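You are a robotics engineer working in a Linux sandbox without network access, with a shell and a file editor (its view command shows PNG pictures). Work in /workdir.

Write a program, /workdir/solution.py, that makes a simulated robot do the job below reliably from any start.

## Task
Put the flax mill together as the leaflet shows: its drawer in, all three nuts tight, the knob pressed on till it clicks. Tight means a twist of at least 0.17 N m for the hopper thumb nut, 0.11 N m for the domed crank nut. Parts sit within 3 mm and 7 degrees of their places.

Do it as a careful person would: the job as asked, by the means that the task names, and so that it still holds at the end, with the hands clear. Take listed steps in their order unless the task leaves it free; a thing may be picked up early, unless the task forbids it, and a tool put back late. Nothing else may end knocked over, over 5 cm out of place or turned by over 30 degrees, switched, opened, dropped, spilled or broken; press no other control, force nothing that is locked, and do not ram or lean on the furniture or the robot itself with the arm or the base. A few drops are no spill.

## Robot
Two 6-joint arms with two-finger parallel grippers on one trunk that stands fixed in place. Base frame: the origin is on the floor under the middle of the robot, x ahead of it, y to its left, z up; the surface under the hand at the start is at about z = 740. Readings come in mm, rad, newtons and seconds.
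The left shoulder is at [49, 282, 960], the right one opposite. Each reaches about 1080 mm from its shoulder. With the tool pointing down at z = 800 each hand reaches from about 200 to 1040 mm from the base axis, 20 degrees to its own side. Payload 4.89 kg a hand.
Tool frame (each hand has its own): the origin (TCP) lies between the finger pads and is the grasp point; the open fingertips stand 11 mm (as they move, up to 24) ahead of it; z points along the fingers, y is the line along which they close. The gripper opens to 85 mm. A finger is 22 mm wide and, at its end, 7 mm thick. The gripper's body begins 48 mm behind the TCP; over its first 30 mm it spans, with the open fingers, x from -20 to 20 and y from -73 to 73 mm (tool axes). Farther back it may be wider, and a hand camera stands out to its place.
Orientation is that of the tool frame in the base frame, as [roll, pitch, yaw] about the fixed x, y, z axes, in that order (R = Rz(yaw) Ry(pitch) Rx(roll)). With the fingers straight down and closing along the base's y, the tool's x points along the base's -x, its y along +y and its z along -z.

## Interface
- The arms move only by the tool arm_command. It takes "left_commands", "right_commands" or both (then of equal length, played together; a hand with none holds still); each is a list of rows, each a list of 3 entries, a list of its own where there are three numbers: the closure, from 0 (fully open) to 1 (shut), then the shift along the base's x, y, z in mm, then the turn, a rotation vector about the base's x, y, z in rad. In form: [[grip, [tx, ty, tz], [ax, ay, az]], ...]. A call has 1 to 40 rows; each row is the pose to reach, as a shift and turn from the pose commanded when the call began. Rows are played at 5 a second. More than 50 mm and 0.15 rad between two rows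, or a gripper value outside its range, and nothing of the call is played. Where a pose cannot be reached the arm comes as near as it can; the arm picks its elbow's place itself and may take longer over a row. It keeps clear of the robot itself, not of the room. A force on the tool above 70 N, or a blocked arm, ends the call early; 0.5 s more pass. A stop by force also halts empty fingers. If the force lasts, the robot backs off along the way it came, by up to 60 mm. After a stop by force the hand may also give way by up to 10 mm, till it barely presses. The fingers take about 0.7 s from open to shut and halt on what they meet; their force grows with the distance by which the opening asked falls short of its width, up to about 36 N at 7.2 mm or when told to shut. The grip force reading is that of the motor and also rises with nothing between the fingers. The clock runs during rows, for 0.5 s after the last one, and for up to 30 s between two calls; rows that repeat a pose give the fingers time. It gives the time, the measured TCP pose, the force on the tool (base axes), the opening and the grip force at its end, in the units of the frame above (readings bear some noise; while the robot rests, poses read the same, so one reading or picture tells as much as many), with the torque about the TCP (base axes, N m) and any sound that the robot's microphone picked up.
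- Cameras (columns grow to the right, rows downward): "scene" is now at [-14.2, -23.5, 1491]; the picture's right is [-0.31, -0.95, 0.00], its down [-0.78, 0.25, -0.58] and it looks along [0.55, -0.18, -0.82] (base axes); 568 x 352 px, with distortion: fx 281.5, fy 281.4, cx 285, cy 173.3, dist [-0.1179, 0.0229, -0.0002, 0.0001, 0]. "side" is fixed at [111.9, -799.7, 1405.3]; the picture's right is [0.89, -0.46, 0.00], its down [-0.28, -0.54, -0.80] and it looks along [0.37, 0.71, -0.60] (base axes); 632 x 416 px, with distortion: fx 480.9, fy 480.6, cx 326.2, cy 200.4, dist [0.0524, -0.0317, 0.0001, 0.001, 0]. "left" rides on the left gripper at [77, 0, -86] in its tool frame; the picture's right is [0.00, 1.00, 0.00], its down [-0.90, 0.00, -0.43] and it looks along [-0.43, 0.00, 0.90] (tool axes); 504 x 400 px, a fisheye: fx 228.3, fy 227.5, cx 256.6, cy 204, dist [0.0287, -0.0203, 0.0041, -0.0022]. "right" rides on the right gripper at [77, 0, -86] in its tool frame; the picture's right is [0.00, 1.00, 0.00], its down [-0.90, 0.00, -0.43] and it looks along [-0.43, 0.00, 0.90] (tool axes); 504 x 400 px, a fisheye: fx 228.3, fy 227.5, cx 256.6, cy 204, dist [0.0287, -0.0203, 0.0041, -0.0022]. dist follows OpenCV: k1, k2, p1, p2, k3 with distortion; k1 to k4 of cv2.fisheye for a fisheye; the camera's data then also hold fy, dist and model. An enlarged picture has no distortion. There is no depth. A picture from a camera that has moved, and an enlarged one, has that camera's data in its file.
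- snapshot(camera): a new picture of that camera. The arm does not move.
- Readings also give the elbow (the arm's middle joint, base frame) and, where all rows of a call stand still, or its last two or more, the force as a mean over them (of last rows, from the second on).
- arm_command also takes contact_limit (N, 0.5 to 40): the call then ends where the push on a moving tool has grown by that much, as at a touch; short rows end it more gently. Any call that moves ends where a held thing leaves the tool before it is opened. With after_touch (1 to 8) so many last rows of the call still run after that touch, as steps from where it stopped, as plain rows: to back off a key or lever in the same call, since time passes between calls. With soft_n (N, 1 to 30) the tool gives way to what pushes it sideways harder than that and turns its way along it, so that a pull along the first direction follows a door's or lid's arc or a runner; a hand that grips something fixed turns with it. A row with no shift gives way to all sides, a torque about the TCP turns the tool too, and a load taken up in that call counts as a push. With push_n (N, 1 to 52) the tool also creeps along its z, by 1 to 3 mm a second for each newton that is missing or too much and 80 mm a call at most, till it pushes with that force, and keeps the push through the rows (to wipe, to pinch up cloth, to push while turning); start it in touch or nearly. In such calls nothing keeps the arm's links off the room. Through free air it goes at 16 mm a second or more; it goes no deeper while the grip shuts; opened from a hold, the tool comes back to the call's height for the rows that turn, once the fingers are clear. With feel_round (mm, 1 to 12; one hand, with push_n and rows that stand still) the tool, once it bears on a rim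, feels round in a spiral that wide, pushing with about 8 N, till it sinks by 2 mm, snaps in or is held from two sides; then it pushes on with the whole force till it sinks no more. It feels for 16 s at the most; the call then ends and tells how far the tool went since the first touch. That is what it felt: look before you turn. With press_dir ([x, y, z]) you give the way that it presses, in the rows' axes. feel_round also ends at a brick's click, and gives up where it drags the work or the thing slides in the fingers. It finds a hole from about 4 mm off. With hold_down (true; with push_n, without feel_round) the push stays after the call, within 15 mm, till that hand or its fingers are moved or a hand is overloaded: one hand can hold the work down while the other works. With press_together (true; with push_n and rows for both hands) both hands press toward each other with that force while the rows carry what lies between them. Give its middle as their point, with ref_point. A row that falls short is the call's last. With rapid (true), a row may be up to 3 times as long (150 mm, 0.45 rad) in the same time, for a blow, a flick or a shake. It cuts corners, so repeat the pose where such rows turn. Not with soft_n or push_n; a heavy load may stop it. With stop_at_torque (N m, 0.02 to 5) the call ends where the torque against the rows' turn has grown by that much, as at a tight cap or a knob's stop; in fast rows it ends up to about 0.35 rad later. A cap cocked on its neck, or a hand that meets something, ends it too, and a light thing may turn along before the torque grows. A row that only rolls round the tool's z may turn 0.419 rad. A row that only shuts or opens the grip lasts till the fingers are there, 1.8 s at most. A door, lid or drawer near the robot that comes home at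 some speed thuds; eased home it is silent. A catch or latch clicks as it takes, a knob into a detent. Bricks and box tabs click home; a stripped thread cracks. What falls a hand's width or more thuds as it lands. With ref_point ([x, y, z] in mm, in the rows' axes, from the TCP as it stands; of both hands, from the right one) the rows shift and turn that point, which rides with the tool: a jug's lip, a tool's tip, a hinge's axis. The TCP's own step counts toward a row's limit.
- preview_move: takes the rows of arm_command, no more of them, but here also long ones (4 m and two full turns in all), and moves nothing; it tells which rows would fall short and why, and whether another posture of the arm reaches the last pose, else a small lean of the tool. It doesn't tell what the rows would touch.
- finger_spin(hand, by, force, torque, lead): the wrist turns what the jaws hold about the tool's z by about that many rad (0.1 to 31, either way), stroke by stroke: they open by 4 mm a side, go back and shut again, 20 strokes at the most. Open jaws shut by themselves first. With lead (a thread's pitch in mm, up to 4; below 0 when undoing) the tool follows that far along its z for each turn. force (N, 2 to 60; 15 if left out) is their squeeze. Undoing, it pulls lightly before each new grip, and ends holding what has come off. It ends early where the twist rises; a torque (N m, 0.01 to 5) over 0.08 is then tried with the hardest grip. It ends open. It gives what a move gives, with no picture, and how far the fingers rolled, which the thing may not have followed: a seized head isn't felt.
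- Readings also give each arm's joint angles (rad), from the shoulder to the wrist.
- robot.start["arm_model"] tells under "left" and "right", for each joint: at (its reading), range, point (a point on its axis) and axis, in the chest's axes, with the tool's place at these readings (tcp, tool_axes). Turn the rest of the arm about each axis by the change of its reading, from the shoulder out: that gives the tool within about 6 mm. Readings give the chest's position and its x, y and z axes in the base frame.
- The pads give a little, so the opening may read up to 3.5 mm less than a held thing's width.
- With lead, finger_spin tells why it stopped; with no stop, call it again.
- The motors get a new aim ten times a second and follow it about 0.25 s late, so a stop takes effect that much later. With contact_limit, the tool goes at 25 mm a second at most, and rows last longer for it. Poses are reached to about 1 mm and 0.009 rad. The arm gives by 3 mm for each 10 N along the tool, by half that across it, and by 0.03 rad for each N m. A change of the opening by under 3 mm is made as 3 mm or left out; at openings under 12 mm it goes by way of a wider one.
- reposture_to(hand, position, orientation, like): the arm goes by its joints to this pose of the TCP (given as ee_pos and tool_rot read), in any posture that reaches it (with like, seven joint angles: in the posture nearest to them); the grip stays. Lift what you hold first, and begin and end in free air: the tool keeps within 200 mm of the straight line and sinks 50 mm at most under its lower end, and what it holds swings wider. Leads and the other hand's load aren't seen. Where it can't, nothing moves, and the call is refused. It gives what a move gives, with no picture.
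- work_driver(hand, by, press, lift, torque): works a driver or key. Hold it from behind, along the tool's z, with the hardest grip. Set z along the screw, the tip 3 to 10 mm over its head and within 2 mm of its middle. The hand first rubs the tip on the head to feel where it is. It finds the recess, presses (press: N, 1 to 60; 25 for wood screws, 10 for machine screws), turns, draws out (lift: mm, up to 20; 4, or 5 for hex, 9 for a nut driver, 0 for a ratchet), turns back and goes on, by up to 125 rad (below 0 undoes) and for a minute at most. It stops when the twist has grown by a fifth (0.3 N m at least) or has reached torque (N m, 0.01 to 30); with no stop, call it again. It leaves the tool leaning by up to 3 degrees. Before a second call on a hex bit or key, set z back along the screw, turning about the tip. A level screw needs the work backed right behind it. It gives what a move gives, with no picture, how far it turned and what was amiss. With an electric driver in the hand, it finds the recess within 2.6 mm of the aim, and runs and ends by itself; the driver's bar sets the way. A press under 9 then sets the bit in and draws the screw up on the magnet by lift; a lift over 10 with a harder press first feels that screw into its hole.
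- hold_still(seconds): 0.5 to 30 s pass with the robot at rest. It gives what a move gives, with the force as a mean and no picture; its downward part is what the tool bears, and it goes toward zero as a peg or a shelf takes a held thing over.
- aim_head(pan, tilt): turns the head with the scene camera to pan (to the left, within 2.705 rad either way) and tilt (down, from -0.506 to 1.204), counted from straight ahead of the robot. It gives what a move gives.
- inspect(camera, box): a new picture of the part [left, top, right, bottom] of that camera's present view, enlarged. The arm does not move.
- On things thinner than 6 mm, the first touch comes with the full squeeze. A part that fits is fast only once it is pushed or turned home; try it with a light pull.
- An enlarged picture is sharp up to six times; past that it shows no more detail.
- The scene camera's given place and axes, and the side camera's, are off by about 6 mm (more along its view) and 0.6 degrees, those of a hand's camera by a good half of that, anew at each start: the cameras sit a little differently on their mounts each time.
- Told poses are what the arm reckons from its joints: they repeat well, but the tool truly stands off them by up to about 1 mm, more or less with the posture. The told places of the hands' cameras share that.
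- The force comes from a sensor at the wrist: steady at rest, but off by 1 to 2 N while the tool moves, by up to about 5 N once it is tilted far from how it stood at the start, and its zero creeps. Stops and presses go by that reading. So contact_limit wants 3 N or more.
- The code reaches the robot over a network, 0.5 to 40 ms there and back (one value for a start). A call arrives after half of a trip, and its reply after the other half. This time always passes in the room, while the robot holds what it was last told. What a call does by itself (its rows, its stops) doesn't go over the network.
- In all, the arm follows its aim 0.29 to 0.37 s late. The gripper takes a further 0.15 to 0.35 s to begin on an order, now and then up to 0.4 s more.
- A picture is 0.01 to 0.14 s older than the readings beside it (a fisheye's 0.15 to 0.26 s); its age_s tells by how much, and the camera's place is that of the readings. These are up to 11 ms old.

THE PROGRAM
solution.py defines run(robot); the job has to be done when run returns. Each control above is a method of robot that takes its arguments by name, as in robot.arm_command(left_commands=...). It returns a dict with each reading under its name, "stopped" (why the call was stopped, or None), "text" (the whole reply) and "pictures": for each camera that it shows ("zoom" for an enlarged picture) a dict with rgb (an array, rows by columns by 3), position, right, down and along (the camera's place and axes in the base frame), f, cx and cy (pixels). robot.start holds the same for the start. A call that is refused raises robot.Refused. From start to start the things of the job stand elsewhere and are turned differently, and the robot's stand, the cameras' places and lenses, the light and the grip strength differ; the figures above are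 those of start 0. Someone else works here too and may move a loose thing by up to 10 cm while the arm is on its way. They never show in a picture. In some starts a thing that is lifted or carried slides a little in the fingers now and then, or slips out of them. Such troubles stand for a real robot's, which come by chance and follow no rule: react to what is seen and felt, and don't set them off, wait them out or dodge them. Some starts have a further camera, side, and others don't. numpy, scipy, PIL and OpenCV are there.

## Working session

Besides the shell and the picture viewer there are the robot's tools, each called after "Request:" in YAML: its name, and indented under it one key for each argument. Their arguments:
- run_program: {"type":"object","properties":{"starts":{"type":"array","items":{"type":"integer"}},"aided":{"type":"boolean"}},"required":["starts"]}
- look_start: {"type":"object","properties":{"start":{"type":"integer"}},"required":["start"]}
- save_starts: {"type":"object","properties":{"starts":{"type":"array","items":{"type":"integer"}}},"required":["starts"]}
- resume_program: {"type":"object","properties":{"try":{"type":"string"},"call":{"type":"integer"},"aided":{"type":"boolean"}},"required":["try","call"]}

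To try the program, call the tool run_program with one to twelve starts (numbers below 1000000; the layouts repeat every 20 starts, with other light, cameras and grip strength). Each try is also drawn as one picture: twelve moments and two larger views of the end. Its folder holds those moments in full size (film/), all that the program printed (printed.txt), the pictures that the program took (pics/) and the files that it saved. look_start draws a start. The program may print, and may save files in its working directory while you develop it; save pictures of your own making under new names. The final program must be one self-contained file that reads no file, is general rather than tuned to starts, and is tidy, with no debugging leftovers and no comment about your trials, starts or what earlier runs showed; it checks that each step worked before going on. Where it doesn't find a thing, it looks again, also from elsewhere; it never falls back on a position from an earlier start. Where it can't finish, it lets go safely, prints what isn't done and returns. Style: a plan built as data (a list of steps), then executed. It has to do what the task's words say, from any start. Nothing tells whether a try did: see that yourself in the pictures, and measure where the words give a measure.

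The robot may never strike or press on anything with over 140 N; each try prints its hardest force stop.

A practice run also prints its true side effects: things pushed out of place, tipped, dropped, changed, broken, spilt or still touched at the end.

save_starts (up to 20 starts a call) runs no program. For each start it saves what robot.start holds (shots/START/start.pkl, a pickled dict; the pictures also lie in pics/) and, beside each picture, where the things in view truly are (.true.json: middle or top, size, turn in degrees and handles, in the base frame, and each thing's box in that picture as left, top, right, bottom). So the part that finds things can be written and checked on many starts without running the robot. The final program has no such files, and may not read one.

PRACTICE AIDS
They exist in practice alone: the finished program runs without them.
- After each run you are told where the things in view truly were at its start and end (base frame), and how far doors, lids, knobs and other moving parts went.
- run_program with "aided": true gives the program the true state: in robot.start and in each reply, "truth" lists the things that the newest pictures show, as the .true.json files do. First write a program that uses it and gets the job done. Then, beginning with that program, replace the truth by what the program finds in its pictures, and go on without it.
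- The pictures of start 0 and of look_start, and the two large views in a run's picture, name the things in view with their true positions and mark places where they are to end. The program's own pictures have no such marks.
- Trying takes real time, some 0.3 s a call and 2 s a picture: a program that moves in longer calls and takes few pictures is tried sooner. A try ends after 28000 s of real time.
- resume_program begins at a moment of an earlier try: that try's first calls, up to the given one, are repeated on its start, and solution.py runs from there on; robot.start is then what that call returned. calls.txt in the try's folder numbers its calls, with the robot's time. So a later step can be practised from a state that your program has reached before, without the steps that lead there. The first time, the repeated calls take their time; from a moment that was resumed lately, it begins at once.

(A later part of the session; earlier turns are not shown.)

Request:
run_program:
  starts: [1026,1027,1028,1029,1030,1031,1032,1033,1034,1035,1036,1037]

```text
start 1026: the program ran to its end; ended at 1044 s after 632 calls; force stops 0; side effects: none; picture: runs/053_start1026/film.png
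truly, at the start (base frame, mm): mill body middle [539.0, -86.0, 789.0], turned 11.0 degrees; burr ring middle [313.0, -123.0, 751.0], turned 76.0 degrees; burr spindle middle [397.0, -164.0, 792.0], turned -65.0 degrees; mill hopper middle [633.0, 191.0, 766.0], turned -97.0 degrees; flanged bush middle [403.0, -86.0, 751.0], turned 132.0 degrees; hopper cover middle [544.0, -340.0, 744.0], turned 157.0 degrees; spacer collar middle [407.0, -224.0, 745.0], turned -70.0 degrees; mill crank middle [689.0, -294.0, 752.0], turned -64.0 degrees; meal drawer middle [380.0, 320.0, 761.0], turned 105.0 degrees; hopper thumb nut middle [282.0, -194.0, 747.0], turned -24.0 degrees; hopper thumb nut middle [488.0, -438.0, 747.0], turned -144.0 degrees; domed crank nut middle [431.0, -305.0, 749.0], turned -124.0 degrees; crank knob middle [343.0, -56.0, 756.0], turned -155.0 degrees; leaflet middle [812.0, 5.0, 873.0], turned -88.0 degrees
truly, at the end (base frame, mm): mill body middle [538.0, -86.0, 789.0], turned 11.0 degrees; burr ring middle [538.0, -87.0, 819.0], turned 9.0 degrees; burr spindle middle [539.0, -86.0, 860.0], turned -169.0 degrees; mill hopper middle [538.0, -86.0, 846.0], turned -169.0 degrees; flanged bush middle [539.0, -86.0, 871.0], turned 127.0 degrees; hopper cover middle [538.0, -86.0, 876.0], turned -176.0 degrees; spacer collar middle [539.0, -86.0, 888.0], turned -68.0 degrees; mill crank middle [575.0, -79.0, 903.0], turned 11.0 degrees; meal drawer middle [541.0, -106.0, 773.0], turned 11.0 degrees; hopper thumb nut middle [473.0, -98.0, 833.0], turned -40.0 degrees; hopper thumb nut middle [603.0, -74.0, 833.0], turned -112.0 degrees; domed crank nut middle [540.0, -86.0, 911.0], turned -71.0 degrees; crank knob middle [611.0, -72.0, 913.0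], turned -158.0 degrees
Done: find the parts.
Done: start the drawer in its slot.
Done: push the drawer home.
Done: seat the burr ring.
Done: stand the spindle in the ring.
Trying to put the hopper on: the hopper has left the fingers.
Done: put the hopper on.
Done: start the first thumb nut.
Done: tighten the first thumb nut.
Done: start the second thumb nut.
Done: tighten the second thumb nut.
Done: put the flanged bush in.
Done: put the cover on.
Done: put the spacer collar on.
Done: put the crank on.
Done: start the domed nut.
Done: tighten the domed nut.
Done: set the knob on its pin.
Done: swing the crank to where the leaflet shows it.
Done: press the knob till it clicks.
Done: level the crank.
Done: take the hands away.

start 1027: the program ran to its end; ended at 942 s after 559 calls; force stops 0; side effects: none; picture: runs/053_start1027/film.png
truly, at the start (base frame, mm): mill body middle [514.0, -50.0, 789.0], turned 95.0 degrees; burr ring middle [260.0, 188.0, 751.0], turned 162.0 degrees; burr spindle middle [369.0, 38.0, 792.0], turned -159.0 degrees; mill hopper middle [425.0, 181.0, 766.0], turned -99.0 degrees; flanged bush middle [363.0, -255.0, 751.0], turned -13.0 degrees; hopper cover middle [451.0, -302.0, 744.0], turned 7.0 degrees; spacer collar middle [254.0, -192.0, 745.0], turned 88.0 degrees; mill crank middle [548.0, 210.0, 752.0], turned -48.0 degrees; meal drawer middle [274.0, 366.0, 761.0], turned -175.0 degrees; hopper thumb nut middle [371.0, -151.0, 747.0], turned -29.0 degrees; hopper thumb nut middle [520.0, 137.0, 747.0], turned -15.0 degrees; domed crank nut middle [477.0, -176.0, 749.0], turned 35.0 degrees; crank knob middle [344.0, -17.0, 756.0], turned -156.0 degrees; leaflet middle [743.0, 63.0, 873.0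], turned -91.0 degrees
truly, at the end (base frame, mm): mill body middle [449.0, -57.0, 789.0], turned 97.0 degrees; burr ring middle [449.0, -57.0, 819.0], turned 96.0 degrees; burr spindle middle [449.0, -57.0, 860.0], turned -175.0 degrees; mill hopper middle [449.0, -57.0, 846.0], turned -83.0 degrees; flanged bush middle [449.0, -57.0, 871.0], turned 2.0 degrees; hopper cover middle [449.0, -57.0, 876.0], turned 69.0 degrees; spacer collar middle [449.0, -57.0, 888.0], turned 90.0 degrees; mill crank middle [445.0, -19.0, 903.0], turned 95.0 degrees; meal drawer middle [469.0, -54.0, 773.0], turned 97.0 degrees; hopper thumb nut middle [441.0, 9.0, 833.0], turned -136.0 degrees; hopper thumb nut middle [457.0, -122.0, 833.0], turned -66.0 degrees; domed crank nut middle [449.0, -56.0, 911.0], turned 97.0 degrees; crank knob middle [442.0, 17.0, 913.0], turned 145.0 degrees
Done: find the parts.
Done: start the drawer in its slot.
Done: push the drawer home.
Done: seat the burr ring.
Done: stand the spindle in the ring.
Done: put the hopper on.
Done: start the first thumb nut.
Done: tighten the first thumb nut.
Done: start the second thumb nut.
Done: tighten the second thumb nut.
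Done: put the flanged bush in.
Done: put the cover on.
Done: put the spacer collar on.
Done: put the crank on.
Done: start the domed nut.
Done: tighten the domed nut.
Done: set the knob on its pin.
Done: swing the crank to where the leaflet shows it.
Done: press the knob till it clicks.
Done: level the crank.
Done: take the hands away.

start 1028: the program ran to its end; ended at 945 s after 574 calls; force stops 0; side effects: none; picture: runs/053_start1028/film.png
truly, at the start (base frame, mm): mill body middle [461.0, -45.0, 789.0], turned -88.0 degrees; burr ring middle [497.0, 94.0, 751.0], turned 173.0 degrees; burr spindle middle [437.0, -182.0, 792.0], turned 161.0 degrees; mill hopper middle [497.0, 253.0, 766.0], turned 93.0 degrees; flanged bush middle [505.0, -246.0, 751.0], turned -16.0 degrees; hopper cover middle [269.0, -111.0, 744.0], turned -143.0 degrees; spacer collar middle [578.0, -326.0, 745.0], turned 50.0 degrees; mill crank middle [261.0, -312.0, 752.0], turned -75.0 degrees; meal drawer middle [356.0, 173.0, 761.0], turned 14.0 degrees; hopper thumb nut middle [374.0, -104.0, 747.0], turned -52.0 degrees; hopper thumb nut middle [345.0, -51.0, 747.0], turned 34.0 degrees; domed crank nut middle [412.0, -278.0, 749.0], turned -1.0 degrees; crank knob middle [573.0, -122.0, 756.0], turned 153.0 degrees; leaflet middle [753.0, -44.0, 873.0], turned -92.0 degrees
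truly, at the end (base frame, mm): mill body middle [459.0, -44.0, 789.0], turned -87.0 degrees; burr ring middle [460.0, -44.0, 819.0], turned 95.0 degrees; burr spindle middle [459.0, -45.0, 861.0], turned -85.0 degrees; mill hopper middle [459.0, -44.0, 846.0], turned 94.0 degrees; flanged bush middle [459.0, -44.0, 872.0], turned -3.0 degrees; hopper cover middle [459.0, -44.0, 876.0], turned 155.0 degrees; spacer collar middle [459.0, -45.0, 888.0], turned 87.0 degrees; mill crank middle [461.0, -82.0, 902.0], turned -86.0 degrees; meal drawer middle [439.0, -45.0, 773.0], turned -87.0 degrees; hopper thumb nut middle [463.0, -110.0, 833.0], turned -148.0 degrees; hopper thumb nut middle [455.0, 22.0, 833.0], turned 170.0 degrees; domed crank nut middle [459.0, -46.0, 911.0], turned -49.0 degrees; crank knob middle [464.0, -119.0, 912.0], turned 171.0 degrees
Done: find the parts.
Done: start the drawer in its slot.
Done: push the drawer home.
Done: seat the burr ring.
Done: stand the spindle in the ring.
Done: put the hopper on.
Done: start the first thumb nut.
Done: tighten the first thumb nut.
Done: start the second thumb nut.
Done: tighten the second thumb nut.
Done: put the flanged bush in.
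Done: put the cover on.
Done: put the spacer collar on.
Done: put the crank on.
Done: start the domed nut.
Done: tighten the domed nut.
Done: set the knob on its pin.
Done: swing the crank to where the leaflet shows it.
Done: press the knob till it clicks.
Done: level the crank.
Done: take the hands away.

start 1029: the program ran to its end; ended at 876 s after 525 calls; force stops 0; side effects: none; picture: runs/053_start1029/film.png
truly, at the start (base frame, mm): mill body middle [707.0, -12.0, 789.0], turned -88.0 degrees; burr ring middle [762.0, 185.0, 751.0], turned -82.0 degrees; burr spindle middle [576.0, -246.0, 792.0], turned -12.0 degrees; mill hopper middle [773.0, 323.0, 766.0], turned -159.0 degrees; flanged bush middle [581.0, -138.0, 751.0], turned 132.0 degrees; hopper cover middle [590.0, 57.0, 744.0], turned 29.0 degrees; spacer collar middle [790.0, -206.0, 745.0], turned 95.0 degrees; mill crank middle [512.0, -329.0, 752.0], turned 147.0 degrees; meal drawer middle [581.0, 224.0, 761.0], turned -43.0 degrees; hopper thumb nut middle [627.0, -346.0, 747.0], turned -7.0 degrees; hopper thumb nut middle [501.0, 114.0, 747.0], turned 74.0 degrees; domed crank nut middle [589.0, -296.0, 749.0], turned -56.0 degrees; crank knob middle [803.0, 25.0, 756.0], turned 169.0 degrees; leaflet middle [967.0, 12.0, 873.0], turned -92.0 degrees
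truly, at the end (base frame, mm): mill body middle [706.0, -12.0, 789.0], turned -88.0 degrees; burr ring middle [706.0, -13.0, 819.0], turned -88.0 degrees; burr spindle middle [706.0, -13.0, 860.0], turned 91.0 degrees; mill hopper middle [706.0, -12.0, 846.0], turned 92.0 degrees; flanged bush middle [706.0, -13.0, 871.0], turned 134.0 degrees; hopper cover middle [706.0, -12.0, 876.0], turned 48.0 degrees; spacer collar middle [706.0, -14.0, 888.0], turned 117.0 degrees; mill crank middle [707.0, -50.0, 903.0], turned -88.0 degrees; meal drawer middle [686.0, -12.0, 773.0], turned -88.0 degrees; hopper thumb nut middle [709.0, -78.0, 833.0], turned -86.0 degrees; hopper thumb nut middle [703.0, 54.0, 833.0], turned 18.0 degrees; domed crank nut middle [706.0, -14.0, 911.0], turned -77.0 degrees; crank knob middle [708.0, -87.0, 913.0], turned 170.0 degrees
Done: find the parts.
Done: start the drawer in its slot.
Done: push the drawer home.
Done: seat the burr ring.
Done: stand the spindle in the ring.
Done: put the hopper on.
Done: start the first thumb nut.
Done: tighten the first thumb nut.
Done: start the second thumb nut.
Done: tighten the second thumb nut.
Done: put the flanged bush in.
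Done: put the cover on.
Done: put the spacer collar on.
Done: put the crank on.
Done: start the domed nut.
Done: tighten the domed nut.
Done: set the knob on its pin.
Done: swing the crank to where the leaflet shows it.
Done: press the knob till it clicks.
Done: level the crank.
Done: take the hands away.

start 1030: the program ran to its end; ended at 961 s after 558 calls; force stops 0; side effects: none; picture: runs/053_start1030/film.png
truly, at the start (base frame, mm): mill body middle [550.0, -42.0, 789.0], turned 39.0 degrees; burr ring middle [378.0, -29.0, 751.0], turned 179.0 degrees; burr spindle middle [389.0, 116.0, 792.0], turned 170.0 degrees; mill hopper middle [577.0, 218.0, 766.0], turned -77.0 degrees; flanged bush middle [664.0, -208.0, 751.0], turned 61.0 degrees; hopper cover middle [350.0, -114.0, 744.0], turned 0.0 degrees; spacer collar middle [453.0, -236.0, 745.0], turned 159.0 degrees; mill crank middle [328.0, 37.0, 752.0], turned -165.0 degrees; meal drawer middle [447.0, 293.0, 761.0], turned 105.0 degrees; hopper thumb nut middle [551.0, 89.0, 747.0], turned -162.0 degrees; hopper thumb nut middle [614.0, -171.0, 747.0], turned 169.0 degrees; domed crank nut middle [542.0, -232.0, 749.0], turned 1.0 degrees; crank knob middle [290.0, -44.0, 756.0], turned 37.0 degrees; leaflet middle [807.0, -120.0, 873.0], turned -93.0 degrees
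truly, at the end (base frame, mm): mill body middle [548.0, -41.0, 789.0], turned 40.0 degrees; burr ring middle [548.0, -40.0, 819.0], turned -139.0 degrees; burr spindle middle [548.0, -40.0, 860.0], turned 37.0 degrees; mill hopper middle [547.0, -40.0, 846.0], turned -140.0 degrees; flanged bush middle [548.0, -40.0, 872.0], turned 84.0 degrees; hopper cover middle [547.0, -40.0, 876.0], turned -94.0 degrees; spacer collar middle [548.0, -40.0, 888.0], turned 174.0 degrees; mill crank middle [578.0, -17.0, 903.0], turned 37.0 degrees; meal drawer middle [561.0, -55.0, 773.0], turned 40.0 degrees; hopper thumb nut middle [497.0, -83.0, 833.0], turned 134.0 degrees; hopper thumb nut middle [598.0, 2.0, 833.0], turned 81.0 degrees; domed crank nut middle [549.0, -39.0, 911.0], turned 76.0 degrees; crank knob middle [607.0, 5.0, 913.0], turned 55.0 degrees
Done: find the parts.
Trying to start the drawer in its slot: the drawer is not where it was.
Done: start the drawer in its slot.
Done: push the drawer home.
Done: seat the burr ring.
Done: stand the spindle in the ring.
Done: put the hopper on.
Done: start the first thumb nut.
Done: tighten the first thumb nut.
Done: start the second thumb nut.
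Done: tighten the second thumb nut.
Done: put the flanged bush in.
Done: put the cover on.
Done: put the spacer collar on.
Done: put the crank on.
Done: start the domed nut.
Done: tighten the domed nut.
Done: set the knob on its pin.
Done: swing the crank to where the leaflet shows it.
Done: press the knob till it clicks.
Done: level the crank.
Done: take the hands away.

start 1031: the program ran to its end; ended at 1089 s after 695 calls; force stops 0; side effects: none; picture: runs/053_start1031/film.png
truly, at the start (base frame, mm): mill body middle [589.0, 89.0, 789.0], turned 76.0 degrees; burr ring middle [506.0, -81.0, 751.0], turned -93.0 degrees; burr spindle middle [695.0, 12.0, 792.0], turned 123.0 degrees; mill hopper middle [703.0, 349.0, 766.0], turned -137.0 degrees; flanged bush middle [705.0, -84.0, 751.0], turned 92.0 degrees; hopper cover middle [481.0, -188.0, 744.0], turned -154.0 degrees; spacer collar middle [646.0, 214.0, 745.0], turned 19.0 degrees; mill crank middle [741.0, -307.0, 752.0], turned -68.0 degrees; meal drawer middle [464.0, 267.0, 761.0], turned 15.0 degrees; hopper thumb nut middle [442.0, -85.0, 747.0], turned -153.0 degrees; hopper thumb nut middle [447.0, 74.0, 747.0], turned 22.0 degrees; domed crank nut middle [584.0, -231.0, 749.0], turned 174.0 degrees; crank knob middle [415.0, -318.0, 756.0], turned 116.0 degrees; leaflet middle [912.0, 68.0, 873.0], turned -85.0 degrees
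truly, at the end (base frame, mm): mill body middle [588.0, 89.0, 789.0], turned 76.0 degrees; burr ring middle [590.0, 89.0, 819.0], turned -104.0 degrees; burr spindle middle [589.0, 89.0, 860.0], turned 77.0 degrees; mill hopper middle [589.0, 88.0, 846.0], turned -103.0 degrees; flanged bush middle [589.0, 89.0, 871.0], turned 110.0 degrees; hopper cover middle [589.0, 89.0, 876.0], turned 163.0 degrees; spacer collar middle [589.0, 89.0, 888.0], turned 140.0 degrees; mill crank middle [597.0, 126.0, 903.0], turned 77.0 degrees; meal drawer middle [608.0, 84.0, 773.0], turned 76.0 degrees; hopper thumb nut middle [604.0, 153.0, 833.0], turned -161.0 degrees; hopper thumb nut middle [573.0, 25.0, 833.0], turned -60.0 degrees; domed crank nut middle [589.0, 90.0, 911.0], turned -79.0 degrees; crank knob middle [605.0, 161.0, 913.0], turned 163.0 degrees
Done: find the parts.
Done: start the drawer in its slot.
Done: push the drawer home.
Done: seat the burr ring.
Done: stand the spindle in the ring.
Done: put the hopper on.
Done: start the first thumb nut.
Done: tighten the first thumb nut.
Done: start the second thumb nut.
Done: tighten the second thumb nut.
Done: put the flanged bush in.
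Done: put the cover on.
Trying to put the spacer collar on: the collar has left the fingers.
Trying to put the spacer collar on: the collar has left the fingers.
Done: put the spacer collar on.
Done: put the crank on.
Done: start the domed nut.
Done: tighten the domed nut.
Done: set the knob on its pin.
Done: swing the crank to where the leaflet shows it.
Done: press the knob till it clicks.
Done: level the crank.
Done: take the hands away.

start 1032: the program ran to its end; ended at 1016 s after 569 calls; force stops 0; side effects: none; picture: runs/053_start1032/film.png
truly, at the start (base frame, mm): mill body middle [474.0, 55.0, 789.0], turned -161.0 degrees; burr ring middle [365.0, 201.0, 751.0], turned 148.0 degrees; burr spindle middle [336.0, 17.0, 792.0], turned 132.0 degrees; mill hopper middle [552.0, 264.0, 766.0], turned -94.0 degrees; flanged bush middle [632.0, -54.0, 751.0], turned 4.0 degrees; hopper cover middle [608.0, -240.0, 744.0], turned 99.0 degrees; spacer collar middle [422.0, -75.0, 745.0], turned 82.0 degrees; mill crank middle [565.0, -110.0, 752.0], turned -24.0 degrees; meal drawer middle [405.0, 342.0, 761.0], turned 62.0 degrees; hopper thumb nut middle [518.0, -212.0, 747.0], turned -110.0 degrees; hopper thumb nut middle [342.0, 105.0, 747.0], turned 134.0 degrees; domed crank nut middle [318.0, -45.0, 749.0], turned -173.0 degrees; crank knob middle [424.0, -256.0, 756.0], turned -102.0 degrees; leaflet middle [804.0, 34.0, 873.0], turned -92.0 degrees
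truly, at the end (base frame, mm): mill body middle [473.0, 57.0, 789.0], turned -159.0 degrees; burr ring middle [473.0, 57.0, 819.0], turned -159.0 degrees; burr spindle middle [473.0, 57.0, 861.0], turned 111.0 degrees; mill hopper middle [473.0, 57.0, 846.0], turned -158.0 degrees; flanged bush middle [473.0, 57.0, 872.0], turned 25.0 degrees; hopper cover middle [473.0, 56.0, 876.0], turned 135.0 degrees; spacer collar middle [472.0, 56.0, 888.0], turned 101.0 degrees; mill crank middle [438.0, 43.0, 903.0], turned -159.0 degrees; meal drawer middle [465.0, 75.0, 773.0], turned -159.0 degrees; hopper thumb nut middle [412.0, 33.0, 833.0], turned -98.0 degrees; hopper thumb nut middle [535.0, 81.0, 833.0], turned -35.0 degrees; domed crank nut middle [472.0, 56.0, 911.0], turned -127.0 degrees; crank knob middle [404.0, 30.0, 912.0], turned -68.0 degrees
Done: find the parts.
Trying to start the drawer in its slot: the fingers did not close on the ring.
Done: start the drawer in its slot.
Done: push the drawer home.
Done: seat the burr ring.
Done: stand the spindle in the ring.
Done: put the hopper on.
Done: start the first thumb nut.
Done: tighten the first thumb nut.
Done: start the second thumb nut.
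Done: tighten the second thumb nut.
Done: put the flanged bush in.
Done: put the cover on.
Done: put the spacer collar on.
Done: put the crank on.
Done: start the domed nut.
Done: tighten the domed nut.
Done: set the knob on its pin.
Done: swing the crank to where the leaflet shows it.
Done: press the knob till it clicks.
Done: level the crank.
Done: take the hands away.

start 1033: the program ran to its end; ended at 958 s after 554 calls; force stops 0; side effects: none; picture: runs/053_start1033/film.png
truly, at the start (base frame, mm): mill body middle [566.0, 18.0, 789.0], turned -169.0 degrees; burr ring middle [420.0, 149.0, 751.0], turned 86.0 degrees; burr spindle middle [447.0, 260.0, 792.0], turned -66.0 degrees; mill hopper middle [551.0, 273.0, 766.0], turned -106.0 degrees; flanged bush middle [337.0, 153.0, 751.0], turned -91.0 degrees; hopper cover middle [406.0, -49.0, 744.0], turned -15.0 degrees; spacer collar middle [508.0, 157.0, 745.0], turned -153.0 degrees; mill crank middle [690.0, -156.0, 752.0], turned 83.0 degrees; meal drawer middle [591.0, 499.0, 761.0], turned 125.0 degrees; hopper thumb nut middle [400.0, -263.0, 747.0], turned -95.0 degrees; hopper thumb nut middle [585.0, 137.0, 747.0], turned 22.0 degrees; domed crank nut middle [445.0, -191.0, 749.0], turned -53.0 degrees; crank knob middle [520.0, -213.0, 756.0], turned 92.0 degrees; leaflet middle [809.0, 157.0, 873.0], turned -96.0 degrees
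truly, at the end (base frame, mm): mill body middle [566.0, 19.0, 789.0], turned -168.0 degrees; burr ring middle [565.0, 19.0, 819.0], turned 13.0 degrees; burr spindle middle [565.0, 19.0, 861.0], turned -78.0 degrees; mill hopper middle [566.0, 19.0, 846.0], turned -168.0 degrees; flanged bush middle [565.0, 19.0, 872.0], turned -87.0 degrees; hopper cover middle [566.0, 19.0, 876.0], turned -48.0 degrees; spacer collar middle [565.0, 19.0, 888.0], turned -92.0 degrees; mill crank middle [528.0, 12.0, 902.0], turned -168.0 degrees; meal drawer middle [562.0, 39.0, 773.0], turned -168.0 degrees; hopper thumb nut middle [501.0, 6.0, 833.0], turned -92.0 degrees; hopper thumb nut middle [630.0, 33.0, 833.0], turned -73.0 degrees; domed crank nut middle [564.0, 19.0, 912.0], turned 144.0 degrees; crank knob middle [492.0, 4.0, 912.0], turned 120.0 degrees; orange ring cup middle [390.0, -770.0, 754.0], turned -90.0 degrees; pink ring cup middle [495.0, -770.0, 754.0], turned -90.0 degrees
Done: find the parts.
Done: start the drawer in its slot.
Done: push the drawer home.
Done: seat the burr ring.
Done: stand the spindle in the ring.
Done: put the hopper on.
Done: start the first thumb nut.
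Done: tighten the first thumb nut.
Done: start the second thumb nut.
Done: tighten the second thumb nut.
Done: put the flanged bush in.
Done: put the cover on.
Done: put the spacer collar on.
Done: put the crank on.
Done: start the domed nut.
Done: tighten the domed nut.
Done: set the knob on its pin.
Done: swing the crank to where the leaflet shows it.
Done: press the knob till it clicks.
Done: level the crank.
Done: take the hands away.

start 1034: the program ran to its end; ended at 846 s after 475 calls; force stops 0; side effects: none; picture: runs/053_start1034/film.png
truly, at the start (base frame, mm): mill body middle [420.0, 66.0, 789.0], turned 9.0 degrees; burr ring middle [349.0, 183.0, 751.0], turned 70.0 degrees; burr spindle middle [652.0, 65.0, 792.0], turned 1.0 degrees; mill hopper middle [541.0, 310.0, 766.0], turned 64.0 degrees; flanged bush middle [570.0, -114.0, 751.0], turned 61.0 degrees; hopper cover middle [480.0, -151.0, 744.0], turned 98.0 degrees; spacer collar middle [552.0, 103.0, 745.0], turned -45.0 degrees; mill crank middle [355.0, -82.0, 752.0], turned -54.0 degrees; meal drawer middle [393.0, 310.0, 761.0], turned -12.0 degrees; hopper thumb nut middle [623.0, -65.0, 747.0], turned 91.0 degrees; hopper thumb nut middle [444.0, -215.0, 747.0], turned 62.0 degrees; domed crank nut middle [578.0, -8.0, 749.0], turned 144.0 degrees; crank knob middle [646.0, -118.0, 756.0], turned -142.0 degrees; leaflet middle [801.0, 64.0, 873.0], turned -89.0 degrees
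truly, at the end (base frame, mm): mill body middle [420.0, 66.0, 789.0], turned 9.0 degrees; burr ring middle [419.0, 66.0, 819.0], turned 9.0 degrees; burr spindle middle [420.0, 66.0, 860.0], turned 100.0 degrees; mill hopper middle [419.0, 66.0, 846.0], turned 9.0 degrees; flanged bush middle [420.0, 66.0, 872.0], turned 86.0 degrees; hopper cover middle [420.0, 66.0, 876.0], turned 167.0 degrees; spacer collar middle [421.0, 66.0, 888.0], turned -33.0 degrees; mill crank middle [457.0, 72.0, 903.0], turned 10.0 degrees; meal drawer middle [423.0, 46.0, 773.0], turned 9.0 degrees; hopper thumb nut middle [354.0, 56.0, 833.0], turned 74.0 degrees; hopper thumb nut middle [485.0, 76.0, 833.0], turned 77.0 degrees; domed crank nut middle [421.0, 66.0, 911.0], turned 6.0 degrees; crank knob middle [493.0, 78.0, 913.0], turned -118.0 degrees
Done: find the parts.
Done: start the drawer in its slot.
Done: push the drawer home.
Done: seat the burr ring.
Done: stand the spindle in the ring.
Done: put the hopper on.
Done: start the first thumb nut.
Done: tighten the first thumb nut.
Done: start the second thumb nut.
Done: tighten the second thumb nut.
Done: put the flanged bush in.
Done: put the cover on.
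Done: put the spacer collar on.
Done: put the crank on.
Done: start the domed nut.
Done: tighten the domed nut.
Done: set the knob on its pin.
Done: swing the crank to where the leaflet shows it.
Done: press the knob till it clicks.
Done: level the crank.
Done: take the hands away.

start 1035: the program ran to its end; ended at 1142 s after 690 calls; force stops 0; side effects: none; picture: runs/053_start1035/film.png
truly, at the start (base frame, mm): mill body middle [532.0, -62.0, 789.0], turned -33.0 degrees; burr ring middle [448.0, 85.0, 751.0], turned -174.0 degrees; burr spindle middle [445.0, -181.0, 792.0], turned -87.0 degrees; mill hopper middle [678.0, 261.0, 766.0], turned -121.0 degrees; flanged bush middle [385.0, -33.0, 751.0], turned 7.0 degrees; hopper cover middle [640.0, -214.0, 744.0], turned 89.0 degrees; spacer collar middle [587.0, 92.0, 745.0], turned 74.0 degrees; mill crank middle [419.0, -381.0, 752.0], turned 35.0 degrees; meal drawer middle [420.0, 242.0, 761.0], turned 62.0 degrees; hopper thumb nut middle [555.0, -402.0, 747.0], turned -41.0 degrees; hopper thumb nut middle [580.0, -191.0, 747.0], turned 159.0 degrees; domed crank nut middle [448.0, -272.0, 749.0], turned 95.0 degrees; crank knob middle [514.0, -286.0, 756.0], turned 85.0 degrees; leaflet middle [824.0, -167.0, 873.0], turned -92.0 degrees
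truly, at the end (base frame, mm): mill body middle [532.0, -63.0, 789.0], turned -33.0 degrees; burr ring middle [532.0, -64.0, 819.0], turned 146.0 degrees; burr spindle middle [533.0, -63.0, 860.0], turned 58.0 degrees; mill hopper middle [532.0, -63.0, 846.0], turned 146.0 degrees; flanged bush middle [533.0, -63.0, 872.0], turned -19.0 degrees; hopper cover middle [533.0, -63.0, 876.0], turned 86.0 degrees; spacer collar middle [534.0, -64.0, 888.0], turned 42.0 degrees; mill crank middle [565.0, -83.0, 903.0], turned -32.0 degrees; meal drawer middle [521.0, -80.0, 773.0], turned -33.0 degrees; hopper thumb nut middle [587.0, -100.0, 833.0], turned 76.0 degrees; hopper thumb nut middle [477.0, -27.0, 833.0], turned 66.0 degrees; domed crank nut middle [534.0, -64.0, 911.0], turned 88.0 degrees; crank knob middle [596.0, -102.0, 912.0], turned 111.0 degrees
Done: find the parts.
Done: start the drawer in its slot.
Done: push the drawer home.
Done: seat the burr ring.
Done: stand the spindle in the ring.
Done: put the hopper on.
Done: start the first thumb nut.
Done: tighten the first thumb nut.
Trying to start the second thumb nut: the thumb nut has left the fingers.
Done: start the second thumb nut.
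Done: tighten the second thumb nut.
Trying to put the flanged bush in: the bush is not where it was.
Done: put the flanged bush in.
Done: put the cover on.
Done: put the spacer collar on.
Done: put the crank on.
Done: start the domed nut.
Done: tighten the domed nut.
Done: set the knob on its pin.
Done: swing the crank to where the leaflet shows it.
Done: press the knob till it clicks.
Done: level the crank.
Done: take the hands away.

start 1036: the program ran to its end; ended at 855 s after 493 calls; force stops 0; side effects: none; picture: runs/053_start1036/film.png
truly, at the start (base frame, mm): mill body middle [532.0, -128.0, 789.0], turned -74.0 degrees; burr ring middle [433.0, 194.0, 751.0], turned 148.0 degrees; burr spindle middle [561.0, 32.0, 792.0], turned -166.0 degrees; mill hopper middle [415.0, 350.0, 766.0], turned -170.0 degrees; flanged bush middle [644.0, -308.0, 751.0], turned 12.0 degrees; hopper cover middle [475.0, 49.0, 744.0], turned 96.0 degrees; spacer collar middle [572.0, 103.0, 745.0], turned -78.0 degrees; mill crank middle [674.0, -40.0, 752.0], turned -77.0 degrees; meal drawer middle [600.0, 272.0, 761.0], turned -161.0 degrees; hopper thumb nut middle [377.0, -97.0, 747.0], turned 100.0 degrees; hopper thumb nut middle [412.0, -318.0, 747.0], turned -67.0 degrees; domed crank nut middle [486.0, -333.0, 749.0], turned 177.0 degrees; crank knob middle [436.0, 125.0, 756.0], turned 172.0 degrees; leaflet middle [823.0, -53.0, 873.0], turned -86.0 degrees
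truly, at the end (base frame, mm): mill body middle [530.0, -129.0, 789.0], turned -74.0 degrees; burr ring middle [530.0, -129.0, 819.0], turned 107.0 degrees; burr spindle middle [531.0, -129.0, 861.0], turned 17.0 degrees; mill hopper middle [531.0, -128.0, 846.0], turned 106.0 degrees; flanged bush middle [531.0, -129.0, 872.0], turned 34.0 degrees; hopper cover middle [531.0, -129.0, 876.0], turned 82.0 degrees; spacer collar middle [531.0, -130.0, 888.0], turned -73.0 degrees; mill crank middle [542.0, -165.0, 903.0], turned -73.0 degrees; meal drawer middle [511.0, -133.0, 773.0], turned -74.0 degrees; hopper thumb nut middle [512.0, -65.0, 833.0], turned -1.0 degrees; hopper thumb nut middle [548.0, -192.0, 833.0], turned -61.0 degrees; domed crank nut middle [531.0, -130.0, 911.0], turned -157.0 degrees; crank knob middle [553.0, -200.0, 912.0], turned 154.0 degrees
Done: find the parts.
Done: start the drawer in its slot.
Done: push the drawer home.
Done: seat the burr ring.
Done: stand the spindle in the ring.
Done: put the hopper on.
Done: start the first thumb nut.
Done: tighten the first thumb nut.
Done: start the second thumb nut.
Done: tighten the second thumb nut.
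Done: put the flanged bush in.
Done: put the cover on.
Done: put the spacer collar on.
Done: put the crank on.
Done: start the domed nut.
Done: tighten the domed nut.
Done: set the knob on its pin.
Done: swing the crank to where the leaflet shows it.
Done: press the knob till it clicks.
Done: level the crank.
Done: take the hands away.

start 1037: the program ran to its end; ended at 847 s after 487 calls; force stops 0; side effects: none; picture: runs/053_start1037/film.png
truly, at the start (base frame, mm): mill body middle [578.0, -45.0, 789.0], turned 93.0 degrees; burr ring middle [717.0, 79.0, 751.0], turned -97.0 degrees; burr spindle middle [509.0, 71.0, 792.0], turned 104.0 degrees; mill hopper middle [643.0, 208.0, 766.0], turned -103.0 degrees; flanged bush middle [594.0, -358.0, 751.0], turned -138.0 degrees; hopper cover middle [568.0, -213.0, 744.0], turned -110.0 degrees; spacer collar middle [391.0, -26.0, 745.0], turned -120.0 degrees; mill crank middle [440.0, -2.0, 752.0], turned 95.0 degrees; meal drawer middle [401.0, 277.0, 761.0], turned 8.0 degrees; hopper thumb nut middle [555.0, 119.0, 747.0], turned -15.0 degrees; hopper thumb nut middle [403.0, -186.0, 747.0], turned -119.0 degrees; domed crank nut middle [401.0, -271.0, 749.0], turned 16.0 degrees; crank knob middle [474.0, -201.0, 756.0], turned 87.0 degrees; leaflet middle [866.0, 54.0, 873.0], turned -91.0 degrees
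truly, at the end (base frame, mm): mill body middle [576.0, -46.0, 789.0], turned 93.0 degrees; burr ring middle [576.0, -46.0, 819.0], turned -86.0 degrees; burr spindle middle [576.0, -46.0, 861.0], turned -1.0 degrees; mill hopper middle [576.0, -46.0, 846.0], turned -87.0 degrees; flanged bush middle [576.0, -46.0, 871.0], turned -108.0 degrees; hopper cover middle [576.0, -46.0, 876.0], turned -92.0 degrees; spacer collar middle [576.0, -46.0, 888.0], turned -138.0 degrees; mill crank middle [576.0, -8.0, 902.0], turned 89.0 degrees; meal drawer middle [595.0, -45.0, 773.0], turned 93.0 degrees; hopper thumb nut middle [579.0, -112.0, 833.0], turned -147.0 degrees; hopper thumb nut middle [573.0, 20.0, 833.0], turned 144.0 degrees; domed crank nut middle [576.0, -45.0, 912.0], turned 132.0 degrees; crank knob middle [576.0, 28.0, 912.0], turned 106.0 degrees
Done: find the parts.
Done: start the drawer in its slot.
Done: push the drawer home.
Done: seat the burr ring.
Done: stand the spindle in the ring.
Done: put the hopper on.
Done: start the first thumb nut.
Done: tighten the first thumb nut.
Done: start the second thumb nut.
Done: tighten the second thumb nut.
Done: put the flanged bush in.
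Done: put the cover on.
Done: put the spacer collar on.
Done: put the crank on.
Done: start the domed nut.
Done: tighten the domed nut.
Done: set the knob on its pin.
Done: swing the crank to where the leaflet shows it.
Done: press the knob till it clicks.
Done: level the crank.
Done: take the hands away.
```

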